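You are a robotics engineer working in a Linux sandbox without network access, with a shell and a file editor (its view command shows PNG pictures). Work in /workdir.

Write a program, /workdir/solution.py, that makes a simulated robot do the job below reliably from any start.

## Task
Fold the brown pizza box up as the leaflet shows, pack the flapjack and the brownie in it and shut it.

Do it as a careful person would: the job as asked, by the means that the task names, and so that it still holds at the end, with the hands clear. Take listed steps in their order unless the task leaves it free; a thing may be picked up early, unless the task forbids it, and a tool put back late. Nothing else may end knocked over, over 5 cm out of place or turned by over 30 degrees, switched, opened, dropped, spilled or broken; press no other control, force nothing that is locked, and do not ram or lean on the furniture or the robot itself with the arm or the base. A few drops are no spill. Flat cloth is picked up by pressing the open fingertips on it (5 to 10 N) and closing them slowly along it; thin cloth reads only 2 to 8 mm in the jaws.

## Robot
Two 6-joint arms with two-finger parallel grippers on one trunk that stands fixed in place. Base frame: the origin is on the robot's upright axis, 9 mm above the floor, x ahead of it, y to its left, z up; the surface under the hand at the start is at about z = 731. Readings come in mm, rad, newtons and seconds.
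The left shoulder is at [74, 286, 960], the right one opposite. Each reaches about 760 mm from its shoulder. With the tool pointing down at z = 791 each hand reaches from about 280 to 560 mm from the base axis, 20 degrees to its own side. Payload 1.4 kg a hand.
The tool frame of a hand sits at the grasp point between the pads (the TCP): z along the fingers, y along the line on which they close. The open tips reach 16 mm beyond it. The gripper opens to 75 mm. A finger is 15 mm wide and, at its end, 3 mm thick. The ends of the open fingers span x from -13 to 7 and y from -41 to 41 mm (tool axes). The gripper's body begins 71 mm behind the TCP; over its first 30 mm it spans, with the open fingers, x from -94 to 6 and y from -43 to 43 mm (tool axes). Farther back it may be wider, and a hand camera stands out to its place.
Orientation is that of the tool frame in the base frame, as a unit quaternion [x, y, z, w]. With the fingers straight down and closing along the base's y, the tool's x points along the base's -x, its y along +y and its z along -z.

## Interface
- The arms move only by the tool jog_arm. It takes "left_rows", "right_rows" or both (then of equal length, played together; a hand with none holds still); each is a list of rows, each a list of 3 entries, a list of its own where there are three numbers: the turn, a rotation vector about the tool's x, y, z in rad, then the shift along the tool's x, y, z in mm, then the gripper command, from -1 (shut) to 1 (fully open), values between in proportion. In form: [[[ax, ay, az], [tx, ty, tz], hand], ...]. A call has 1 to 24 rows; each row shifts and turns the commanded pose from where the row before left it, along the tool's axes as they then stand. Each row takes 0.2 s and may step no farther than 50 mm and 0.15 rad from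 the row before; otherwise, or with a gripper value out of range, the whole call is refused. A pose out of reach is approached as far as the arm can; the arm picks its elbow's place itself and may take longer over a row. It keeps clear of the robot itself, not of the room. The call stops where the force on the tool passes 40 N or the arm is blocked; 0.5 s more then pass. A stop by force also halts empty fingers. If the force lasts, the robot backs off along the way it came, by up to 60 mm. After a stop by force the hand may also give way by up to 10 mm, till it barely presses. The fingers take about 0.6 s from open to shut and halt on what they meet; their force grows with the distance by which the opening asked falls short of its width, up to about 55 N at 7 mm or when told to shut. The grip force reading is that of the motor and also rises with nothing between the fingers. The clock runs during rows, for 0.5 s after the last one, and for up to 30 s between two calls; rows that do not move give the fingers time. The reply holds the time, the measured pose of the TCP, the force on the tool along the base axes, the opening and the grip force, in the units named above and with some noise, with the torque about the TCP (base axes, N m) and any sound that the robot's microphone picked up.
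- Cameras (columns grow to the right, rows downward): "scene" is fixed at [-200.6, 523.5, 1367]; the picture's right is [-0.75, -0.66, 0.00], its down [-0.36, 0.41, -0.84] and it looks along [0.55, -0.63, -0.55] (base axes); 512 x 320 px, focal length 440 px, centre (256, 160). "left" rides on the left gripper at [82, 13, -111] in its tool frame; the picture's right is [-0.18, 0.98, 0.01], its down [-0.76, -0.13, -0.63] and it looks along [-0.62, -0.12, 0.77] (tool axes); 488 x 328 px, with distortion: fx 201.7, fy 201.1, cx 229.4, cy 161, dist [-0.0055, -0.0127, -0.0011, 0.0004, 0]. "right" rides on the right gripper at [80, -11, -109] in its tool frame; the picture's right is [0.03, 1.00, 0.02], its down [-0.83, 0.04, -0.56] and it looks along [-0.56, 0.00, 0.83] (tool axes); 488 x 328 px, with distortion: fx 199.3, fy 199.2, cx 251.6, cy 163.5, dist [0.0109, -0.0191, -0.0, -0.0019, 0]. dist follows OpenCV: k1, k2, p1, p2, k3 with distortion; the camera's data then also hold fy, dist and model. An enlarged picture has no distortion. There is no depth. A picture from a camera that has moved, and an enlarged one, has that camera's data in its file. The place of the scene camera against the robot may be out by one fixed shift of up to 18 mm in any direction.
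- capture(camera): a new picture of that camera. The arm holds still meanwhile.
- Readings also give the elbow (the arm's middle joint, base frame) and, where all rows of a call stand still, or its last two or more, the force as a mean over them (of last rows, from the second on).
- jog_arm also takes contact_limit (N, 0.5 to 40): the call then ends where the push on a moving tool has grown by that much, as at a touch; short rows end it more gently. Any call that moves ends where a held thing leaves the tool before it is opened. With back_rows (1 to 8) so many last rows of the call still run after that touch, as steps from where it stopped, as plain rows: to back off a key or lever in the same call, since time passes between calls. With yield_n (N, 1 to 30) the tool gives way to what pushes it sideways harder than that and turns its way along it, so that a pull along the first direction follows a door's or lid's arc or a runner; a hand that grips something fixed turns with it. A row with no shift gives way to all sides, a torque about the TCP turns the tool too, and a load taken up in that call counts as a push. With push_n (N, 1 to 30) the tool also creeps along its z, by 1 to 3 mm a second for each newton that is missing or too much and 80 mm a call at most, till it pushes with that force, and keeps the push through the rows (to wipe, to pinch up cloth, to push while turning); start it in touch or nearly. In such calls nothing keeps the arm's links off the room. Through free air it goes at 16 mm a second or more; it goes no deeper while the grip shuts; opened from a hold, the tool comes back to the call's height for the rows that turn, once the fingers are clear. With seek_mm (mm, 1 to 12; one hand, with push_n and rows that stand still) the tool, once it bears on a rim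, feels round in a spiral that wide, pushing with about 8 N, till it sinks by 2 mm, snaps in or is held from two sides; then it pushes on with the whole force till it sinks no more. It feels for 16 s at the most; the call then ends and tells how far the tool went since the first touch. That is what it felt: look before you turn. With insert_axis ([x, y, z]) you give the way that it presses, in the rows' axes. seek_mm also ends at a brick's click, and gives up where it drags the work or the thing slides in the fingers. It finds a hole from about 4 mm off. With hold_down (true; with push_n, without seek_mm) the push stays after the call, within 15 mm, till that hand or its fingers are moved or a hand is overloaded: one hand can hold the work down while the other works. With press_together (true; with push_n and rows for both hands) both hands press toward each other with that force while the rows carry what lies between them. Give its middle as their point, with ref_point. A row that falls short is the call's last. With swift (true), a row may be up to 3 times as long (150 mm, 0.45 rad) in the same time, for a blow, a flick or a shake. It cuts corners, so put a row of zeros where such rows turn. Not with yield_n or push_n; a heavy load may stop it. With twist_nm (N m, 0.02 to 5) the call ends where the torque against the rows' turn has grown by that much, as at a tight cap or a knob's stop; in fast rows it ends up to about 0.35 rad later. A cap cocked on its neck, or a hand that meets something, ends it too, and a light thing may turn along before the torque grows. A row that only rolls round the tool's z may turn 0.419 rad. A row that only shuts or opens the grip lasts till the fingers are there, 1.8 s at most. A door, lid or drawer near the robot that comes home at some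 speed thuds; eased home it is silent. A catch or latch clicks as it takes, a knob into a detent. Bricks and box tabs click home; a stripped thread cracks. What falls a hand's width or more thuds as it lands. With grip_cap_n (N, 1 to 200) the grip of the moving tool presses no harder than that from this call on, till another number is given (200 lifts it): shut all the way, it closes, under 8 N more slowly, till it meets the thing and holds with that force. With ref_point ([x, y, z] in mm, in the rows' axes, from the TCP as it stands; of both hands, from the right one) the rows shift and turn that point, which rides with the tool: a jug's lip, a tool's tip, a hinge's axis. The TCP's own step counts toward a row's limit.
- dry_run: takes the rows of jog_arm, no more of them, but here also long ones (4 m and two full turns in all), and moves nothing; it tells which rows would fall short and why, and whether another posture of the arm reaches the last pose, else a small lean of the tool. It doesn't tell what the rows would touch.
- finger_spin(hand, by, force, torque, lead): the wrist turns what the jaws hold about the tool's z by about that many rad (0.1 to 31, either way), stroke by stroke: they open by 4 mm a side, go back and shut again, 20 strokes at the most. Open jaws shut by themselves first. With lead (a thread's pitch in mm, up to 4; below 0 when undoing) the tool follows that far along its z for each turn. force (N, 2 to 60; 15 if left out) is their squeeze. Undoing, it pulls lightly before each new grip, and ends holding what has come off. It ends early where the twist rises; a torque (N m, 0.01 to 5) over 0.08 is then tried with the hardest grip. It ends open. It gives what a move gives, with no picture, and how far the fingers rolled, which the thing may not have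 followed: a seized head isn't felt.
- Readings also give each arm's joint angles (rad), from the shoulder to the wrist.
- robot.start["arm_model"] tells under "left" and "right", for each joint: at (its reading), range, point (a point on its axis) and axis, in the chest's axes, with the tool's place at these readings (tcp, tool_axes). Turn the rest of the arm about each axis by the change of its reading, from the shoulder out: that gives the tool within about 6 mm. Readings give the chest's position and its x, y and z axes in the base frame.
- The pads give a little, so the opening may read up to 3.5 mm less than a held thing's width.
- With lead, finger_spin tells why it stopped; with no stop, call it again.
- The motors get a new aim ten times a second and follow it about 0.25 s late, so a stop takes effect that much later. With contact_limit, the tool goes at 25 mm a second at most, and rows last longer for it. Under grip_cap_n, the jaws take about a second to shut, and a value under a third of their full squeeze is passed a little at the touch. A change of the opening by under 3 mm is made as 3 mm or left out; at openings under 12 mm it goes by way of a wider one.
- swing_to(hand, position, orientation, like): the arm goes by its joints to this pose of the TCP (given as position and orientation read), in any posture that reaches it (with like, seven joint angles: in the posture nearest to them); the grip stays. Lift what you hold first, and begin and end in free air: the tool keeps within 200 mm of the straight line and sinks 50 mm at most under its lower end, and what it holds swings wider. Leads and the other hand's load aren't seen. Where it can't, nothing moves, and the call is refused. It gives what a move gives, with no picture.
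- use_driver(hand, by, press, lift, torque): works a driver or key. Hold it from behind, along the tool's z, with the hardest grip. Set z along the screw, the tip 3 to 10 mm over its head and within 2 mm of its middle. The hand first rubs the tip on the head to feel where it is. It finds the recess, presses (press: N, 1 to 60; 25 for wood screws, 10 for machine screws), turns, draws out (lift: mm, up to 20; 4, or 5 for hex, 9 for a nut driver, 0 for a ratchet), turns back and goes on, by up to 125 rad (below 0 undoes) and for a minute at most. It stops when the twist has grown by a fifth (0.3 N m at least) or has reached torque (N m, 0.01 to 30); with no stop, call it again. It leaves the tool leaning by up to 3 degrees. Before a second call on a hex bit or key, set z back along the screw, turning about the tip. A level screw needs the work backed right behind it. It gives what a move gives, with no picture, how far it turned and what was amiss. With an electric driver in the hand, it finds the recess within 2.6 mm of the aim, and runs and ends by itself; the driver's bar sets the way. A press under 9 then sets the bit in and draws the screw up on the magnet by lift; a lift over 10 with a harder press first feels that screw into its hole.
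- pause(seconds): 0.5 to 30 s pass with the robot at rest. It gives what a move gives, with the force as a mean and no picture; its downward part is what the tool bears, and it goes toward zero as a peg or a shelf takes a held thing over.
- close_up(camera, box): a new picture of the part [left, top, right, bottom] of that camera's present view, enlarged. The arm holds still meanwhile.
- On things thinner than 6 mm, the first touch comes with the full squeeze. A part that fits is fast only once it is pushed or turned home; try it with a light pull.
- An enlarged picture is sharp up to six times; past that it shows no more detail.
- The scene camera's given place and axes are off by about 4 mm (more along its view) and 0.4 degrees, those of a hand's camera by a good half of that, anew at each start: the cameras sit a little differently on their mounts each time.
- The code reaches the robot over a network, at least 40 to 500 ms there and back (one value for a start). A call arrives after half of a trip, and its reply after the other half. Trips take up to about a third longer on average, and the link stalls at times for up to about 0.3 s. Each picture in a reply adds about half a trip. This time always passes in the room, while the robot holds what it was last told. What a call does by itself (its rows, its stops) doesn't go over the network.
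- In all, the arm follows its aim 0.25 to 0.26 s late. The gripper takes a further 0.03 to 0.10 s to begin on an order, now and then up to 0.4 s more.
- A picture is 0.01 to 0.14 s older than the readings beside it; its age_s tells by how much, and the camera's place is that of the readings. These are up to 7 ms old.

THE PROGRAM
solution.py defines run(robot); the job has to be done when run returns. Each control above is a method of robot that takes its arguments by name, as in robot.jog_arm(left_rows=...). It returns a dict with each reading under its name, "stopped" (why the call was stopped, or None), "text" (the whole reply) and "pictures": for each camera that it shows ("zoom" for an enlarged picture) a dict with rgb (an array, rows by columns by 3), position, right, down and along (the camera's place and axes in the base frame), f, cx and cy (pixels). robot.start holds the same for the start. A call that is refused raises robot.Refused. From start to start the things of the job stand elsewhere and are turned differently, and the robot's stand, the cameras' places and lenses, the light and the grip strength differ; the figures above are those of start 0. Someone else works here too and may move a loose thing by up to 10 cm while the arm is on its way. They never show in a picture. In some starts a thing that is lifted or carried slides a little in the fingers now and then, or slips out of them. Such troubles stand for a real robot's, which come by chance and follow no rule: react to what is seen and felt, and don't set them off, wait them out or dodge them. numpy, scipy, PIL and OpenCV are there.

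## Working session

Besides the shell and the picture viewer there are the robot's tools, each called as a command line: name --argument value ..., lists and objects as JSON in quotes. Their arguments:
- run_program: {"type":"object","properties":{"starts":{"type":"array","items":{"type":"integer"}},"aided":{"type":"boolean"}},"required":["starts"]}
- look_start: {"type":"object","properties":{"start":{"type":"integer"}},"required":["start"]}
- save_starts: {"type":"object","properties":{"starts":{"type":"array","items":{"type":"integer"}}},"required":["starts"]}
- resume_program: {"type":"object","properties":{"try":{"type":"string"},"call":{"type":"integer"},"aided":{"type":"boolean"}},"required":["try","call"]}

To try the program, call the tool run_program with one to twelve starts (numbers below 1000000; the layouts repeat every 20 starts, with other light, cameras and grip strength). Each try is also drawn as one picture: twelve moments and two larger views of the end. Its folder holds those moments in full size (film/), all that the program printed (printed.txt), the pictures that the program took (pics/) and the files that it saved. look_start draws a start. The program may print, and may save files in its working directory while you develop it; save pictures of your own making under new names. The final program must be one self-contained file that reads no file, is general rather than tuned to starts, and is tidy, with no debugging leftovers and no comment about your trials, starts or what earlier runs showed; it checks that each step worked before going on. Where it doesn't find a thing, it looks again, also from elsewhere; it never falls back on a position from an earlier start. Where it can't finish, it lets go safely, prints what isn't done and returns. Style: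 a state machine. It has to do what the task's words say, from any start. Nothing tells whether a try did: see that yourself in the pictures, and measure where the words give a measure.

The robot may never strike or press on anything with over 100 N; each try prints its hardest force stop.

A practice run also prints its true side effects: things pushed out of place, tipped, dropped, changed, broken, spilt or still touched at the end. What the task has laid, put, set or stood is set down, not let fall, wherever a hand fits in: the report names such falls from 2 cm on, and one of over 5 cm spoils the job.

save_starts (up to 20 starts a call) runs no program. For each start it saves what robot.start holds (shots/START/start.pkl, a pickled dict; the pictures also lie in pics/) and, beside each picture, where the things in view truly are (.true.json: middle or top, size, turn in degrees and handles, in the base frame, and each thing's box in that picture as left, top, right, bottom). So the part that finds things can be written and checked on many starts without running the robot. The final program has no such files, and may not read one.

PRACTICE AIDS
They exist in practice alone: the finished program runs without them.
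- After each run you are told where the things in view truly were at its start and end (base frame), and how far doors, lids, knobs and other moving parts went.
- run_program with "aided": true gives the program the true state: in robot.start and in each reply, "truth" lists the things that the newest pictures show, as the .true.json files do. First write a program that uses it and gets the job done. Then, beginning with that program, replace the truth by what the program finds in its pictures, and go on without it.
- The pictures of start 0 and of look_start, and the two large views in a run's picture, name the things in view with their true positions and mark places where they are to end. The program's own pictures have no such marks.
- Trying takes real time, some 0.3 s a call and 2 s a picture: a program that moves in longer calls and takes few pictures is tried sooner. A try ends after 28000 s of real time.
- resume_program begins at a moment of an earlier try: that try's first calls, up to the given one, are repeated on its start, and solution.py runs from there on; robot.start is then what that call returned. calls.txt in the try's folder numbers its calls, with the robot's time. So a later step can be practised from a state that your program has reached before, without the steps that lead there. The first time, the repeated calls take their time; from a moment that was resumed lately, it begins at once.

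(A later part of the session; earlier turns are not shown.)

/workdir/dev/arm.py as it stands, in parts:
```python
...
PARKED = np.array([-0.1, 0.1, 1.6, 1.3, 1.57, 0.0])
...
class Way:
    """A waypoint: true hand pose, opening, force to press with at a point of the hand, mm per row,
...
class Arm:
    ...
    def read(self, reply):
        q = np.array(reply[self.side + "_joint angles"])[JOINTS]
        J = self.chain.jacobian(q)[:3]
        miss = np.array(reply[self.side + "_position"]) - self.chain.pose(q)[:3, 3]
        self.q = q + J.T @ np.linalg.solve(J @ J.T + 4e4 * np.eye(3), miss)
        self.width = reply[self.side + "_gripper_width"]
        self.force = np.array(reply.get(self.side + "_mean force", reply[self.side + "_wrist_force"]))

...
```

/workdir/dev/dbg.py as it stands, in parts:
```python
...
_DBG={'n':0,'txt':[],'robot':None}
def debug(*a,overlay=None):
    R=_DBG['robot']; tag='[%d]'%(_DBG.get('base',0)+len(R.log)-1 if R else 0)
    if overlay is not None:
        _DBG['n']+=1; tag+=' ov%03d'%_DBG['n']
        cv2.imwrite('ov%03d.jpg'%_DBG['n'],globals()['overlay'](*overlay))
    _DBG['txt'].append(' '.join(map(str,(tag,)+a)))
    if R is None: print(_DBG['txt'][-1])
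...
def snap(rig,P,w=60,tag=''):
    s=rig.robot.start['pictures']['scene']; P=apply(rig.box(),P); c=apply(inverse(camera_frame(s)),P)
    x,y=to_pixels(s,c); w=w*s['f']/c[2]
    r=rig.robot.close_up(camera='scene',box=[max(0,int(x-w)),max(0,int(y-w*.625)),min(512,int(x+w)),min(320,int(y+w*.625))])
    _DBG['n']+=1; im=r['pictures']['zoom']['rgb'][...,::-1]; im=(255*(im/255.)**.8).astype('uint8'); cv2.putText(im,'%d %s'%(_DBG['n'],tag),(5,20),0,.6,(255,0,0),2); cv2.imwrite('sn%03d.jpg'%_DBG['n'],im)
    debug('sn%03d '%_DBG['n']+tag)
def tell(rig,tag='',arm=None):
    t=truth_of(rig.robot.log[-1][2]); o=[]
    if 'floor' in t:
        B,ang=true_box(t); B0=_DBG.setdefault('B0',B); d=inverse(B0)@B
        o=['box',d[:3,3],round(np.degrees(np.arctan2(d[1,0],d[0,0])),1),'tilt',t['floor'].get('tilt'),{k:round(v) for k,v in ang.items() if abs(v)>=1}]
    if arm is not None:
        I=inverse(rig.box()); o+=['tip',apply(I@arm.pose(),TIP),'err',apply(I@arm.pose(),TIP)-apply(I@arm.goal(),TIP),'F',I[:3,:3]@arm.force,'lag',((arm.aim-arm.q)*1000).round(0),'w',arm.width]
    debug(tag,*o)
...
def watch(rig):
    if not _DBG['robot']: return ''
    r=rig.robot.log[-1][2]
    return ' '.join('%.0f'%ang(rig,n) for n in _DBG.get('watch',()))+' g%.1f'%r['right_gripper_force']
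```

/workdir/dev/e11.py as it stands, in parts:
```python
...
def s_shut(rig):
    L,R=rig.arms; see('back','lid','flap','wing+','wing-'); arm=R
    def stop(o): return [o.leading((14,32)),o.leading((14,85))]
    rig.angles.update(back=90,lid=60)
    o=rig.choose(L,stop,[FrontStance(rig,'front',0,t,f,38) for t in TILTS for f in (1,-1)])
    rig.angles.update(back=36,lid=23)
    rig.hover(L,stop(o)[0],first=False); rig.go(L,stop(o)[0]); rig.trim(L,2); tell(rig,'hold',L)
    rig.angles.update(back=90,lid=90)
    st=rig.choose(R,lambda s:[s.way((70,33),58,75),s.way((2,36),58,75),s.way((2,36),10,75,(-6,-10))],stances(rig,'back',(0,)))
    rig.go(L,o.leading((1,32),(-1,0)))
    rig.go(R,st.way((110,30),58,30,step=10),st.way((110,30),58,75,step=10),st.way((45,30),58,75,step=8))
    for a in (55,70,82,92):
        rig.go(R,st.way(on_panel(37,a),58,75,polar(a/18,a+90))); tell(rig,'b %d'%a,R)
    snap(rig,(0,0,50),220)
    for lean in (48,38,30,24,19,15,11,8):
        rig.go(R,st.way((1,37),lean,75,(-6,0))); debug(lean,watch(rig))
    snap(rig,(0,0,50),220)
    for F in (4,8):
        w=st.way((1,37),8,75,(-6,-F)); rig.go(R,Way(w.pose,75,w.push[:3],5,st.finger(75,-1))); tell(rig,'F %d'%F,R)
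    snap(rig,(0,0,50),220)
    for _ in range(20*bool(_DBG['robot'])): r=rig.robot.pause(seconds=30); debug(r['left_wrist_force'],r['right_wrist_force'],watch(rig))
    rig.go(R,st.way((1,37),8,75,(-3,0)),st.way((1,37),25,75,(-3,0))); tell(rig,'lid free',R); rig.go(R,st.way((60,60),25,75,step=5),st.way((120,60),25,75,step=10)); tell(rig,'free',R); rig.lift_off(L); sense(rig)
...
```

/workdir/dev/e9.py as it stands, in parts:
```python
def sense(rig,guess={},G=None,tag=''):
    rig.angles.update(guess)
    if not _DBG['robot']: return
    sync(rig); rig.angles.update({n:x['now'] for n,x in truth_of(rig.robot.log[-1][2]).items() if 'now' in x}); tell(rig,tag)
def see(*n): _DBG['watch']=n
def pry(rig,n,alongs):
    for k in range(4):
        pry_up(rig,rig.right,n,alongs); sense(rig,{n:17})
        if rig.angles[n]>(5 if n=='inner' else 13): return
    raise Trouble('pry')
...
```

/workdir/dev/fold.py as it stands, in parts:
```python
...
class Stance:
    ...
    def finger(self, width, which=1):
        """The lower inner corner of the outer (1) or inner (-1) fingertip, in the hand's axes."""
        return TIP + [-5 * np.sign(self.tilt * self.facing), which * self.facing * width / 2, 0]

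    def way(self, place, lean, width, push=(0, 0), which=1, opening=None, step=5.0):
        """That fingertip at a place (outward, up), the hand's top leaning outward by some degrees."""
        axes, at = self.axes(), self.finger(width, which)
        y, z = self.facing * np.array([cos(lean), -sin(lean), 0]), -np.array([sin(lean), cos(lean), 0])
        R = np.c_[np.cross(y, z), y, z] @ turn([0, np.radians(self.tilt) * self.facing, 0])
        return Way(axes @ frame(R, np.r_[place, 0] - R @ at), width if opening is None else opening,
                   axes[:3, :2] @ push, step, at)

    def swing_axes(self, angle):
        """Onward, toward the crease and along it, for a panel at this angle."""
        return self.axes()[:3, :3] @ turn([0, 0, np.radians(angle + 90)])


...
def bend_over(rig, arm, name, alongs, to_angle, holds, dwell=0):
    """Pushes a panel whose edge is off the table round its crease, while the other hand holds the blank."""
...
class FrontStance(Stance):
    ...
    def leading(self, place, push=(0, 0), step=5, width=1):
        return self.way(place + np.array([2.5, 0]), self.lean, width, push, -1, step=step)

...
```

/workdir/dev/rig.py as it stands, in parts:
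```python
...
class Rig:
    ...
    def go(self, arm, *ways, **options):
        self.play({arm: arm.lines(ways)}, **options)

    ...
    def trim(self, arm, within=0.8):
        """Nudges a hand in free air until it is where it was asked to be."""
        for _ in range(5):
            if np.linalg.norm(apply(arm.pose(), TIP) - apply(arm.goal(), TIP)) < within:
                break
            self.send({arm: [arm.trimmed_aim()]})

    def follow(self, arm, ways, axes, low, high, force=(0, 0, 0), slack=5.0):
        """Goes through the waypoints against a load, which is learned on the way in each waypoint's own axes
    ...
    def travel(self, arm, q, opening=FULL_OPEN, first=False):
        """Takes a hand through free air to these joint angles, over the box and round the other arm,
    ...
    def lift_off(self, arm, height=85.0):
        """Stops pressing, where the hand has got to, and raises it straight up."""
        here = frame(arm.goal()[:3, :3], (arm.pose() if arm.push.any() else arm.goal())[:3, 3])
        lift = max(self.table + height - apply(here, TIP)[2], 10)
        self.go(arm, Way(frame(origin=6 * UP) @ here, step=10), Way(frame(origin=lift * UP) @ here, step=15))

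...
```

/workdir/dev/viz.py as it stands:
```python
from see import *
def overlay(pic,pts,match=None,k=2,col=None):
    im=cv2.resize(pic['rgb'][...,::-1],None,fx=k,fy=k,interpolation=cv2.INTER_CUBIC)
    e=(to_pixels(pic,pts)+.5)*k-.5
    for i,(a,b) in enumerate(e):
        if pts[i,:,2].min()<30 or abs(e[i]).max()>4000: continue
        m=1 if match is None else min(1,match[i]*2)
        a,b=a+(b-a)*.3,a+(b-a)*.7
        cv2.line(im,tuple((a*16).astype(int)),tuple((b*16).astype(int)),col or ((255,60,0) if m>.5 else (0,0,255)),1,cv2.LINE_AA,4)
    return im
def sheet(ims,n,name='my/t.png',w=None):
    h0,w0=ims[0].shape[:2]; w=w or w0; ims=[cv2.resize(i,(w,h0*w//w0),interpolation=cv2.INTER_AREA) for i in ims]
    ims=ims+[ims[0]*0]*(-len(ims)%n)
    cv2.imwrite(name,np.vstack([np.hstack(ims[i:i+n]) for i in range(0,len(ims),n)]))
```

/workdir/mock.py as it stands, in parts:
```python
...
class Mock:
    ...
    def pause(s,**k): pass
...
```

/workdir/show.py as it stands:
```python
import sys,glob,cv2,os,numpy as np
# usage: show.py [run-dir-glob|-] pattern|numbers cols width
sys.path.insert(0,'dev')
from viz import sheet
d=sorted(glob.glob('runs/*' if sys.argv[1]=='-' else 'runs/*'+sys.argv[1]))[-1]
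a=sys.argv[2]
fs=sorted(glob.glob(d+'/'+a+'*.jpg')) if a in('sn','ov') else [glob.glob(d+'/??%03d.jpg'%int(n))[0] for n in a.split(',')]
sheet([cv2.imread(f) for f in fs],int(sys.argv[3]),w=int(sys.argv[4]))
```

```bash
cd /workdir
python3 - <<'E'
s=open('dev/e11.py').read()
i=s.index("    for lean in (48,38")
s=s[:i]+'''    for lean in (48,38,30,24,20):
        rig.go(R,st.way((1,37),lean,75,(-6,0))); debug(lean,watch(rig))
    rig.go(R,st.way((1,37),20,75,(-1,0))); tell(rig,'eased',R)
    rig.go(L,o.leading((18,36))); tell(rig,'off',L)
    o.lean=12; rig.go(L,o.leading((22,56))); rig.trim(L,1.5); tell(rig,'up',L)
    snap(rig,(0,40,50),200)
    xs=(8,0,-6,-11)
    rig.follow(L,[o.leading((x,56)) for x in xs],[o.swing_axes(90)]*4,(0,-1,-2),(8,1,2),(1,0,0),2.5); tell(rig,'pushed',L)
    snap(rig,(0,40,50),200)
    for lean,F in ((16,2),(13,5)):
        w=st.way((1,37),lean,75,(-3,-F)); rig.go(R,Way(w.pose,75,w.push[:3],5,st.finger(75,-1))); tell(rig,'F %d'%F,R)
    rig.go(L,o.leading((-8,56)),o.leading((15,58))); tell(rig,'away',L)
    for F in (5,8):
        w=st.way((1,37),8,75,(-1,-F)); rig.go(R,Way(w.pose,75,w.push[:3],5,st.finger(75,-1))); tell(rig,'F %d'%F,R)
    snap(rig,(0,0,50),220)
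    rig.go(R,st.way((1,37),8,75),st.way((12,45),8,75)); rig.lift_off(R); tell(rig,'free',R); rig.lift_off(L)
    for _ in range(2*bool(_DBG['robot'])): r=rig.robot.pause(seconds=30); debug(watch(rig))
    sense(rig)
def s_flap(rig):
    L,R=rig.arms; see('flap','lid','back'); rig.travel(L,PARKED)
    pry(rig,'flap',(0,))
    bend_over(rig,R,'flap',(0,25),115,[(-35,-200),(-35,-185)]); sense(rig,{'flap':60})
STEPS=[0]*8+[s_flap,s_lift,s_back,s_shut]
'''
open('dev/e11.py','w').write(s)
E
python3 build.py fold e9 e11 runs/043_start9/s_wingnear.ck && python3 mock.py 9 | tail -20; cat build.py mock.py d.sh; cat dev/dbg.py
```

```text
[0] ! choose right ('flap', 0, 0, -1, 0) 0.1
[0] ! choose right (('flap', 0, 0, -1, 12), ((-35, -185), 90, 40, -1)) 9.5 21 3
close: hands 92 trunk 119 margin 0.08 ['try: STEPS[i](rig)']
close: hands 53 trunk 120 margin 0.06 ['try: STEPS[i](rig)']
[0] ! choose left ((0, 12), 90, 50, -1) 10.3
[0] ! choose right ('wing+', -15, 0, -1, 0) 0.1
[0] ! choose right ('back', 0, 20, -1, 54) 0.4
[0] ! choose left ('front', 0, 0, 1, 38) 0.0
[0] ! choose right ('back', 0, 0, -1, 0) 0.1
9 ok 106.80000000000001 s
import sys,re
args=[a for a in sys.argv[1:] if not a.endswith('.ck')]
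parts=['kin','box','clear','see','arm','rig','truth','viz','dbg']+args
out=[]
for p in parts:
    out+=[l for l in open(f'dev/{p}.py') if not re.match(r'from (%s) import'%'|'.join(parts),l)]+['\n\n']
for a in sys.argv[1:]:
    if a.endswith('.ck'): out+=['CK=%r\n'%open(a).read()]
open('solution.py','w').write(''.join(out))
import py_compile; py_compile.compile('solution.py',doraise=True)
import sys,pickle,json,runpy,traceback,numpy as np
G=runpy.run_path('solution.py'); g=G['main'].__globals__
class Mock:
    class Refused(Exception): pass
    def __init__(s,i):
        s.start=pickle.load(open(f'shots/{i}/start.pkl','rb')); t={}
        for c in ('scene','right','left'): t.update({x['name']:x for x in json.load(open(f'shots/{i}/pics/000_{c}.true.json'))['things']})
        s.start['truth']=list(t.values()); s.log=[('start',{},s.start)]
    def pause(s,**k): pass
N=[0]
def send(self,rows,rest=1,**o):
    N[0]+=max(map(len,rows.values()))+rest
    for a,r in rows.items(): a.aim=r[-1][0]
    S=[g['arm_spheres'](a,a.wanted,a.opening) for a in self.arms]; d=(g['sphere_gap'](*S),min(map(g['trunk_gap'],S)))
    d+=(min(a.chain.margin(a.aim) for a in self.arms),)
    if d[0]<12 or d[1]<24 or d[2]<.12: print('close: hands %.0f trunk %.0f margin %.2f'%d,[f.line[:40] for f in traceback.extract_stack() if f.name=='main'])
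    for a in self.arms: a.q=a.wanted.copy(); a.width=a.opening
R=g['Rig']; R.send=send; R.look=lambda *a,**k:1; R.zoom=lambda *a,**k:0; R.find_fingertips=lambda *a:True; R.reset=R.trim=lambda *a,**k:0
g['load']=g['snap']=g['tell']=lambda *a,**k:0
D=g['debug']; g['debug']=lambda *a,**k:D(*a) if isinstance(a[0],list) or str(a[0]).startswith('!') else 0
g['ang']=lambda *a:40
for i in sys.argv[1:]:
    N[0]=0
    try: g['main'](Mock(int(i))); print(i,'ok',N[0]*.2,'s')
    except g['Trouble'] as e: print(i,e,[f.line[:150] for f in traceback.extract_tb(e.__traceback__)[1:3]])
#!/bin/bash
# debug lines of the last run
d=${2:-$(ls -d runs/*|tail -1)}
grep -v " look \|lens${1:+\|$1}" $d/debug.txt | tr -s ' ' | sed "s/'//g; s/front ear/fe/g; s/back ear/be/g" | cut -c1-240
from truth import *  #DEV
from viz import *  #DEV
from rig import *  #DEV
import pickle, os
np.set_printoptions(precision=1, suppress=True, linewidth=200)
_DBG={'n':0,'txt':[],'robot':None}
def debug(*a,overlay=None):
    R=_DBG['robot']; tag='[%d]'%(_DBG.get('base',0)+len(R.log)-1 if R else 0)
    if overlay is not None:
        _DBG['n']+=1; tag+=' ov%03d'%_DBG['n']
        cv2.imwrite('ov%03d.jpg'%_DBG['n'],globals()['overlay'](*overlay))
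    _DBG['txt'].append(' '.join(map(str,(tag,)+a)))
    if R is None: print(_DBG['txt'][-1])
class Log:
    def __init__(s,robot): s.r=robot; s.start=robot.start; s.Refused=robot.Refused; s.log=[('start',{},robot.start)]
    def __getattr__(s,n):
        if n.startswith('__'): raise AttributeError(n)
        def f(**k):
            r=getattr(s.r,n)(**k); s.log.append((n,k,{**r,'pictures':{c:dict(p) for c,p in r.get('pictures',{}).items()}})); return r
        return f
import zlib, base64, io
CK=None
def _strip(o):
    if isinstance(o,dict): return {k:(np.zeros_like(v) if k=='rgb' else _strip(v)) for k,v in o.items()}
    return o
class _P(pickle.Pickler):
    def persistent_id(s,o):
        if isinstance(o,Log): return 'robot'
        if isinstance(o,type) and globals().get(o.__name__) is o and o.__module__==Log.__module__: return o.__name__
class _U(pickle.Unpickler):
    def persistent_load(s,p): return _DBG['robot'] if p=='robot' else globals()[p]
def save(state,name):
    R=_DBG['robot']
    if R is None: return
    f=io.BytesIO(); n=_DBG.get('base',0)+len(R.log)-1; _P(f).dump((state,_strip(R.start),n,_DBG.get('B0')))
    open(name+'.ck','wb').write(base64.b64encode(zlib.compress(f.getvalue()))); debug('checkpoint',name,'call',n)
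def restore():
    R=_DBG['robot']
    if CK is None: return None
    state,start,_DBG['base'],_DBG['B0']=_U(io.BytesIO(zlib.decompress(base64.b64decode(CK)))).load()
    if R: R.start=start
    return state
def run(robot):
    robot=_DBG['robot']=Log(robot)
    try: main(robot)
    finally:
        pickle.dump(robot.log,open('log.pkl','wb')); open('debug.txt','w').write('\n'.join(_DBG['txt'])+'\n')
def snap(rig,P,w=60,tag=''):
    s=rig.robot.start['pictures']['scene']; P=apply(rig.box(),P); c=apply(inverse(camera_frame(s)),P)
    x,y=to_pixels(s,c); w=w*s['f']/c[2]
    r=rig.robot.close_up(camera='scene',box=[max(0,int(x-w)),max(0,int(y-w*.625)),min(512,int(x+w)),min(320,int(y+w*.625))])
    _DBG['n']+=1; im=r['pictures']['zoom']['rgb'][...,::-1]; im=(255*(im/255.)**.8).astype('uint8'); cv2.putText(im,'%d %s'%(_DBG['n'],tag),(5,20),0,.6,(255,0,0),2); cv2.imwrite('sn%03d.jpg'%_DBG['n'],im)
    debug('sn%03d '%_DBG['n']+tag)
def tell(rig,tag='',arm=None):
    t=truth_of(rig.robot.log[-1][2]); o=[]
    if 'floor' in t:
        B,ang=true_box(t); B0=_DBG.setdefault('B0',B); d=inverse(B0)@B
        o=['box',d[:3,3],round(np.degrees(np.arctan2(d[1,0],d[0,0])),1),'tilt',t['floor'].get('tilt'),{k:round(v) for k,v in ang.items() if abs(v)>=1}]
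    if arm is not None:
        I=inverse(rig.box()); o+=['tip',apply(I@arm.pose(),TIP),'err',apply(I@arm.pose(),TIP)-apply(I@arm.goal(),TIP),'F',I[:3,:3]@arm.force,'lag',((arm.aim-arm.q)*1000).round(0),'w',arm.width]
    debug(tag,*o)
def hand(point,z,x,at=TIP):
    z=unit(z); y=unit(np.cross(z,x)); R=np.c_[np.cross(y,z),y,z]
    return frame(R,np.array(point,float)-R@np.array(at,float))
def aided_setup(robot):
    rig=Rig(robot); B,_=true_box(truth_of(robot.start)); _DBG['B0']=B; rig.table=B[2,3]
    rig.box_moved(3,.01,to=[B[0,3],B[1,3],np.arctan2(B[1,0],B[0,0])])
    L,R=rig.arms; park=np.array([-.1,.1,1.6,1.3,1.57,0])
    def view(arm,p,z,x):
        rig.play({arm:arm.sweep(arm.joints_for(rig.box()@hand(p,z,x)))},rest=2)
    rig.play({L:L.sweep(park)})
    for arm,V in ((R,[((0,-40,150),(0,0,-1),(-1,-.8,0)),((0,0,170),(0,0,-1),(-1,-.3,0)),((20,30,80),(-.1,-.2,-1),(-.2,-1,0)),((20,-150,90),(0,.2,-1),(-.3,1,0)),((90,-40,70),(.2,0,-1),(-1,0,0)),((-20,0,70),(.2,-.2,-1),(0,-1,0))]),
                  (L,[((0,100,120),(.1,-.3,-1),(-.8,1,0)),((0,60,150),(.1,-.4,-1),(-.4,1,0)),((20,80,80),(0,-.4,-1),(-1,.2,0)),((-50,60,80),(.2,-.2,-1),(1,1,0)),((0,40,50),(.15,-.4,-1),(-.3,1,0))])):
        pics=[]
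        for i,v in enumerate(V):
            view(arm,*v)
            if i<2: pics.append(rig.zoom(arm,APEXES,22))
            if i==1: rig.find_fingertips(arm,pics)
            if i: rig.look(arm)
        if arm is R: rig.play({R:R.sweep(park)})
    return rig
def tb(rig): return true_box(truth_of(rig.robot.log[-1][2]))[0] if 'floor' in truth_of(rig.robot.log[-1][2]) else rig.box()
def sync(rig,G=None):
    B=tb(rig) if _DBG['robot'] else (rig.box() if G is None else G); rig.box_moved(1,.005,to=[B[0,3],B[1,3],np.arctan2(B[1,0],B[0,0])]); return rig.box()
def ang(rig,n): return truth_of(rig.robot.log[-1][2]).get(n,{}).get('now',np.nan)
def lowest(Rm,opening,s=None):
    C=np.array([[x,k*(opening/2+t),16] for x in(-5,5) for t in (0.3,2.3) for k in ((-1,1) if s is None else (s,))])
    return C,(C@Rm.T)
UP=np.array([0,0,1.])
def edge(name,r,theta,lean,opening,along=0,tilt=0,cam=1,dz=0,angles={}):
    """hand pose (box axes): outer finger's inner tip edge at radius r, angle theta of panel name"""
    parent,p,d,_=PANELS[name]; out=np.array([*d,0.]); side=np.cross(UP,out); t,l=np.radians([theta,lean])
    P=np.array([*p,1.5])+along*side+r*(np.cos(t)*out+np.sin(t)*UP)+dz*UP
    z=-(np.cos(l)*UP+np.sin(l)*out); y=cam*(np.cos(l)*out-np.sin(l)*UP)
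    Rm=np.c_[np.cross(y,z),y,z]@turn([0,np.radians(tilt)*cam,0])
    at=np.array([0,cam*opening/2,16.])
    if tilt: at[0]=5*np.sign(tilt*cam)*-1
    return panel_frames(angles)[parent]@frame(Rm,P-Rm@at)
def force(name,theta,Fr,Fp,B):
    out=np.array([*PANELS[name][2],0.]); t=np.radians(theta)
    return B[:3,:3]@(-Fr*(np.cos(t)*out+np.sin(t)*UP)+Fp*(np.cos(t)*UP-np.sin(t)*out))
def fly(rig,arm,T,op=None): rig.play({arm:arm.sweep(arm.joints_for(T),op)})
def load(arm):
    """force that the joint lags imply at the tip, less friction"""
    J=arm.chain.jacobian(arm.q,TIP)[:3]; w=1/(DRAG*STIFFNESS)
    return np.linalg.lstsq(J.T*w[:,None],(arm.aim-arm.q-arm.lead)*STIFFNESS*w,rcond=None)[0]
PARK=np.array([-.1,.1,1.6,1.3,1.57,0])
def ease(arm,T,op=50):
    q=arm.joints_for(T); return min(.2,arm.chain.margin(q),.1+trunk_gap(arm_spheres(arm,q,op))/200)
def hold(rig,arm,u,v,F=18,op=60,tilt0=0,ways=()):
    B=rig.box()
    def H(z,az,tilt,cam):
        d=np.array([np.cos(az),np.sin(az),0]); t=np.radians(tilt)
        return B@hand((u,v,z),-np.cos(t)*UP-np.sin(t)*d,-cam*d,at=(-4*cam*(tilt>0),0,16))
    o=rig.choose(arm,lambda *o:[Way(H(3,*o),op,(0,0,-F)),Way(H(60,*o),op)],[(np.radians(a*(1 if arm.side=='left' else -1)),t,c) for t in range(tilt0,61,10) for a in (90,110,70,130,50,150) for c in (1,-1)],ways)
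    fly(rig,arm,H(60,*o),op); rig.go(arm,Way(H(4,*o),step=8),Way(H(3,*o),push=(0,0,-F))); tell(rig,'hold',arm)
def away(rig,arm):
    rig.go(arm,Way(arm.goal()),Way(frame(origin=(0,0,70))@arm.goal())); rig.play({arm:arm.sweep(PARK)})
TILTS=[(c,t) for t in sorted(range(-50,51,10),key=abs) for c in (1,-1)]

def roll(name,a,lam,w,along=0,tilt=0,cam=1,dz=0):
    """hand pose (box axes): inner finger's inner tip edge on the parent, a inside the crease, hand leaning inward by lam"""
    T=edge(name,-a,0,-lam,w,along,tilt,cam,1.5+dz)
    return T@frame(origin=(0,cam*w,0))

def watch(rig):
    if not _DBG['robot']: return ''
    r=rig.robot.log[-1][2]
    return ' '.join('%.0f'%ang(rig,n) for n in _DBG.get('watch',()))+' g%.1f'%r['right_gripper_force']
```

resume_program --try "043_start9" --call 397 --aided true

```text
start 9: the program ran to its end; ended at 1231 s after 125 calls; force stops 0; side effects: none; picture: runs/049_start9/film.png
truly, at the start (base frame, mm): brown pizza box middle [367.0, -165.0, 742.0], turned 173.0 degrees; flapjack middle [423.0, 169.0, 761.0], turned 75.0 degrees; brown pizza box inside top [367.0, -167.0, 744.0], turned 173.0 degrees; brownie middle [338.0, 215.0, 761.0], turned -106.0 degrees; brown pizza box right side middle [257.0, -151.0, 742.0], turned to 0.0 degrees (shut 90.0, open 0.0); brown pizza box right front ear middle [272.0, -35.0, 742.0], turned to -0.0 degrees (shut 90.0, open 0.0); brown pizza box front wall middle [382.0, -50.0, 742.0], turned to -0.0 degrees (shut 90.0, open 0.0); brown pizza box right back ear middle [243.0, -265.0, 742.0], turned to 0.0 degrees (shut 90.0, open 0.0); brown pizza box back wall middle [353.0, -280.0, 742.0], turned to -0.0 degrees (shut 90.0, open 0.0); brown pizza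 box wall top middle [385.0, -23.0, 742.0], turned to -0.0 degrees (shut 90.0, open 0.0); brown pizza box inner wall middle [388.0, 4.0, 742.0], turned to 0.0 degrees (shut 90.0, open 0.0); brown pizza box left side middle [477.0, -179.0, 742.0], turned to 0.0 degrees (shut 90.0, open 0.0); brown pizza box left front ear middle [492.0, -62.0, 742.0], turned to -0.0 degrees (shut 90.0, open 0.0); brown pizza box left back ear middle [462.0, -293.0, 742.0], turned to 0.0 degrees (shut 90.0, open 0.0); brown pizza box right lid wing middle [239.0, -380.0, 742.0], turned to 0.0 degrees (shut 90.0, open 0.0); brown pizza box lid middle [339.0, -389.0, 742.0], turned to 0.0 degrees (shut 90.0, open 0.0)
truly, at the end (base frame, mm): brown pizza box middle [360.0, -70.0, 742.0], turned 178.0 degrees; flapjack middle [423.0, 169.0, 761.0], turned 75.0 degrees; brown pizza box inside top [360.0, -72.0, 744.0], turned 178.0 degrees; brownie middle [338.0, 215.0, 761.0], turned -106.0 degrees; brown pizza box wall top middle [363.0, 18.0, 791.0], turned to 84.8 degrees (shut 90.0, open 0.0); brown pizza box back wall middle [357.0, -163.0, 767.0], turned to 87.5 degrees (shut 90.0, open 0.0); brown pizza box front wall middle [363.0, 21.0, 767.0], turned to 89.4 degrees (shut 90.0, open 0.0); brown pizza box inner wall middle [362.0, 14.0, 767.0], turned to 94.3 degrees (shut 90.0, open 0.0); brown pizza box lid flap middle [362.0, 10.0, 764.0], turned to 85.0 degrees (shut 90.0, open 0.0); brown pizza box lid middle [360.0, -77.0, 787.0], turned to 94.7 degrees (shut 90.0, open 0.0); brown pizza box left front ear middle [420.0, 16.0, 767.0], turned to 89.6 degrees (shut 90.0, open 0.0); brown pizza box left back ear middle [417.0, -160.0, 767.0], turned to 89.6 degrees (shut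 90.0, open 0.0); brown pizza box right back ear middle [298.0, -157.0, 767.0], turned to 89.6 degrees (shut 90.0, open 0.0); brown pizza box right front ear middle [305.0, 20.0, 767.0], turned to 89.6 degrees (shut 90.0, open 0.0); brown pizza box left lid wing middle [442.0, -77.0, 768.0], turned to 90.6 degrees (shut 90.0, open 0.0); brown pizza box right lid wing middle [278.0, -73.0, 768.0], turned to 90.6 degrees (shut 90.0, open 0.0)
truly, parts that move: brown pizza box right side turns from 90 (shut) to 0 (open) degrees: 0 at the start, 0 to 89.4 on the way, 88.8 at the end; brown pizza box right front ear turns from 90 (shut) to 0 (open) degrees: -0 at the start, -0 to 111.7 on the way, 89.6 at the end; brown pizza box front wall turns from 90 (shut) to 0 (open) degrees: -0 at the start, -0 to 94 on the way, 89.4 at the end; brown pizza box right back ear turns from 90 (shut) to 0 (open) degrees: 0 at the start, 0 to 90.3 on the way, 89.6 at the end; brown pizza box back wall turns from 90 (shut) to 0 (open) degrees: -0 at the start, -0.2 to 90.5 on the way, 87.5 at the end; brown pizza box wall top turns from 90 (shut) to 0 (open) degrees: -0 at the start, -0 to 88.6 on the way, 84.8 at the end; brown pizza box inner wall turns from 90 (shut) to 0 (open) degrees: 0 at the start, 0 to 120.6 on the way, 94.3 at the end; brown pizza box left side turns from 90 (shut) to 0 (open) degrees: 0 at the start, 0 to 89.2 on the way, 88.8 at the end
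```

```bash
cd /workdir; ./d.sh 'choose' | sed 's/fe.: [0-9]*,* *//g;s/\(top\|inner\|front\|side.\): [0-9]*,* *//g;s/ lag.*//' | tail -52; python3 show.py - sn 3 480; ls runs/049_start9
```

```text
[460] follow 2 [ 5.9 2.4 -1.7] [7.1 2.9 2.5] 18 44 nan 81 77 g39.6
[461] follow 2 [ 7.1 3.7 -1.3] [6.5 2.7 2.5] 19 44 nan 81 78 g40.1
[462] follow 2 [ 8.1 5.1 -1. ] [3.7 1.7 2.2] 21 41 nan 81 79 g40.0
[463] follow 3 [ 8.7 5.9 -0.7] [ 4.3 -4.8 -2.6] 25 38 nan 81 80 g39.6
[464] follow 4 [ 9.4 3.6 -1.1] [-8.7 1.4 -2.4] 53 32 nan 86 86 g40.2
[465] follow 5 [ 7.7 4.1 -1.4] [-5.5 -1.6 -8.7] 64 26 nan 87 87 g40.2
[466] follow 6 [ 6.3 3.6 -2. ] [-0.7 0.5 -8.6] 71 26 nan 88 88 g40.0
[466] top box [-19.3 83.9 0.3] 4.9 tilt 0 {back: 71, be-: 88, be+: 88, lid: 26, wing-: 91} tip [ -3.9 -94.9 46.4] err [-8.7 0.8 0.4] F [ 0.6 -6.7 -1.1]
[467] sn005 
[469] box [-19.2 84.1 0.4] 5.0 tilt 0 {lid: 22, back: 27, wing-: 91, wing+: 91, be-: 82, }
[470] sn006 
[470] checkpoint s_back call 470
[477] hold box [-19.1 84.1 0.4] 5.0 tilt 0 {lid: 22, back: 27, wing-: 91, wing+: 91, be-: 82, be+: 88} tip [ -1.7 110.4 30.1] err [-1.7 2. -1.6] F [-0.1 1.7 -4. ]
[480] b 55 box [-23.4 87. 2.8] 2.7 tilt 1 {back: 77, be+: 88, lid: 42, be-: 88, wing+: 91, wing-: 91, } tip [ -3. -91.3 66.9] err [-3. 2.7 4.2] F [ 4.6 -5.5 -4.1]
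[481] b 70 box [-24. 88. 7.9] 2.1 tilt 5 {back: 82, be+: 89, lid: 42, be-: 89, wing+: 91, wing-: 91, } tip [ -3.6 -79.8 73.6] err [-3.7 5.9 6.1] F [ 3.5 -4.5 -3.8]
[482] b 82 box [-24. 88. 8.1] 2.2 tilt 5 {back: 85, be+: 89, lid: 41, be-: 89, wing+: 91, wing-: 91, } tip [ -3.5 -73. 74.8] err [-3.5 5.3 5.1] F [ 4.8 -4.9 -3. ]
[483] b 92 box [-20.9 87.8 1.1] 4.1 tilt 0 {back: 90, lid: 33, be+: 90, be-: 90, wing+: 91, wing-: 91, } tip [ -3.5 -69.4 74.1] err [-3.6 2.4 3.8] F [ 5.6 -6.2 -4. ]
[484] sn007 
[485] 48 90 43 nan 91 91 g0.2
[486] 38 90 55 51 91 91 g0.6
[487] 30 90 64 51 91 91 g0.0
[488] 24 90 70 51 91 91 g0.2
[489] 20 90 74 51 91 91 g0.7
[490] eased box [-18.7 90.7 0.1] 5.3 tilt 0 {flap: 51, back: 90, lid: 75, be+: 90, be-: 90, wing+: 91, wing-: 91} tip [ 0.7 -52.2 53.8] err [0.6 5.1 4. ] F [-4.1 -1.8 0.9]
[491] off box [-18.6 90.6 0.1] 5.2 tilt 0 {flap: 51, back: 90, lid: 75, be+: 90, be-: 90, wing+: 91, wing-: 91} tip [ -1.1 117.4 29.1] err [-1.1 5. -6.7] F [ 4.7 -2.4 -3. ]
[497] up box [-18.6 90.5 0.2] 5.1 tilt 0 {flap: 51, back: 90, lid: 75, be+: 90, be-: 90, wing+: 91, wing-: 91} tip [ -1.8 118.2 53.9] err [-1.8 1.7 -2.1] F [-0.9 1. -3.8]
[498] sn008 
[499] follow 0 [1. 0. 0.] [ 9.1 -4.9 0.4] 90 76 59 91 91 g0.2
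[500] follow 0 [ 2.1 -1. 0. ] [ 7.5 -4. 1. ] 89 76 62 91 91 g0.2
[501] follow 0 [ 3. -1. 0.1] [ 7.3 -3.8 0.9] 89 76 62 91 91 g0.1
[502] follow 0 [ 3.8 -1. 0.2] [ 5.9 -3.9 0.9] 89 76 64 91 91 g0.1
[503] follow 0 [ 4.5 -1. 0.3] [ 5.2 -3.8 0.8] 89 76 65 91 91 g0.1
[504] follow 0 [ 5.2 -1. 0.4] [ 3.5 -3.8 0.5] 89 76 67 91 91 g0.2
[505] follow 0 [ 5.6 -1. 0.4] [ 3. -3.8 0.5] 89 76 68 91 91 g0.1
[506] follow 0 [ 5.9 -1. 0.4] [ 1.8 -3.9 0.3] 89 75 70 91 91 g0.1
[507] follow 1 [ 6.1 -1. 0.5] [ 1.8 -4.9 -0.1] 89 74 84 91 91 g0.0
[508] follow 2 [ 6.4 -1. 0.5] [-0.2 -4.1 -0. ] 90 72 97 91 91 g0.1
[509] follow 3 [ 6.3 -1. 0.5] [-0.1 -4.5 -0.5] 90 73 103 91 91 g0.1
[509] pushed box [-18.5 90.3 0.4] 5.2 tilt 0 {flap: 103, back: 90, lid: 73, be+: 90, be-: 90, wing-: 91, wing+: 91} tip [ 0.5 83.4 51.4] err [ 0.5 -0.1 -4.6] F [-9.3 11.7 -2.7]
[510] sn009 
[511] F 2 box [-18.5 90.4 0.2] 5.2 tilt 0 {flap: 103, back: 89, lid: 74, be+: 90, be-: 90, wing+: 91, wing-: 91} tip [ -0.1 -54.8 58.6] err [-0.1 1.7 11.3] F [-3.6 -8.7 9.7]
[512] F 5 box [-18. 90.2 0.2] 5.3 tilt 0 {flap: 102, back: 86, lid: 84, be-: 89, be+: 89, wing-: 91, wing+: 91} tip [ 0.3 -55.8 52.4] err [0.2 0.2 7. ] F [-3.4 -6.5 10.3]
[513] away box [-18.7 93.4 0.1] 5.5 tilt 0 {flap: 89, back: 87, lid: 89, be+: 89, be-: 89, wing+: 91, wing-: 91} tip [ 2.3 113.3 52.9] err [ 2.3 3.8 -5.1] F [ 7.5 -5.1 -1.8]
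[514] F 5 box [-18.7 93.5 0.1] 5.5 tilt 0 {back: 88, flap: 86, lid: 94, be+: 90, be-: 90, wing+: 91, wing-: 91} tip [ 1.4 -52.5 41.2] err [ 1.3 2.9 -0.9] F [-5.9 -2.6 4.8]
[515] F 8 box [-18.7 93.3 0.1] 5.6 tilt 0 {back: 88, flap: 85, lid: 95, be+: 90, be-: 90, wing+: 91, wing-: 91} tip [ 1.7 -53. 41.1] err [ 1.6 2.4 -1. ] F [-3.3 -2.7 7.9]
[516] sn010 
[518] free box [-19. 93. 0.1] 5.3 tilt 0 {flap: 85, back: 88, lid: 95, be+: 90, be-: 90, wing+: 91, wing-: 91} tip [ 1.2 -67.5 80.9] err [ 1.1 -1.1 -4. ] F [-0.3 1.4 -2.9]
[520] 88 95 85 91 91 g0.0
[521] 88 95 85 91 91 g0.0
[521] box [-19. 93. 0.1] 5.3 tilt 0 {back: 88, flap: 85, lid: 95, be+: 90, be-: 90, wing+: 91, wing-: 91}
[522] sn011 
[522] checkpoint s_shut call 522
calls.txt
debug.txt
film
film.png
log.pkl
pics
printed.txt
s_back.ck
s_flap.ck
s_lift.ck
s_shut.ck
sn001.jpg
sn002.jpg
sn003.jpg
sn004.jpg
sn005.jpg
sn006.jpg
sn007.jpg
sn008.jpg
sn009.jpg
sn010.jpg
sn011.jpg
solution.py
```

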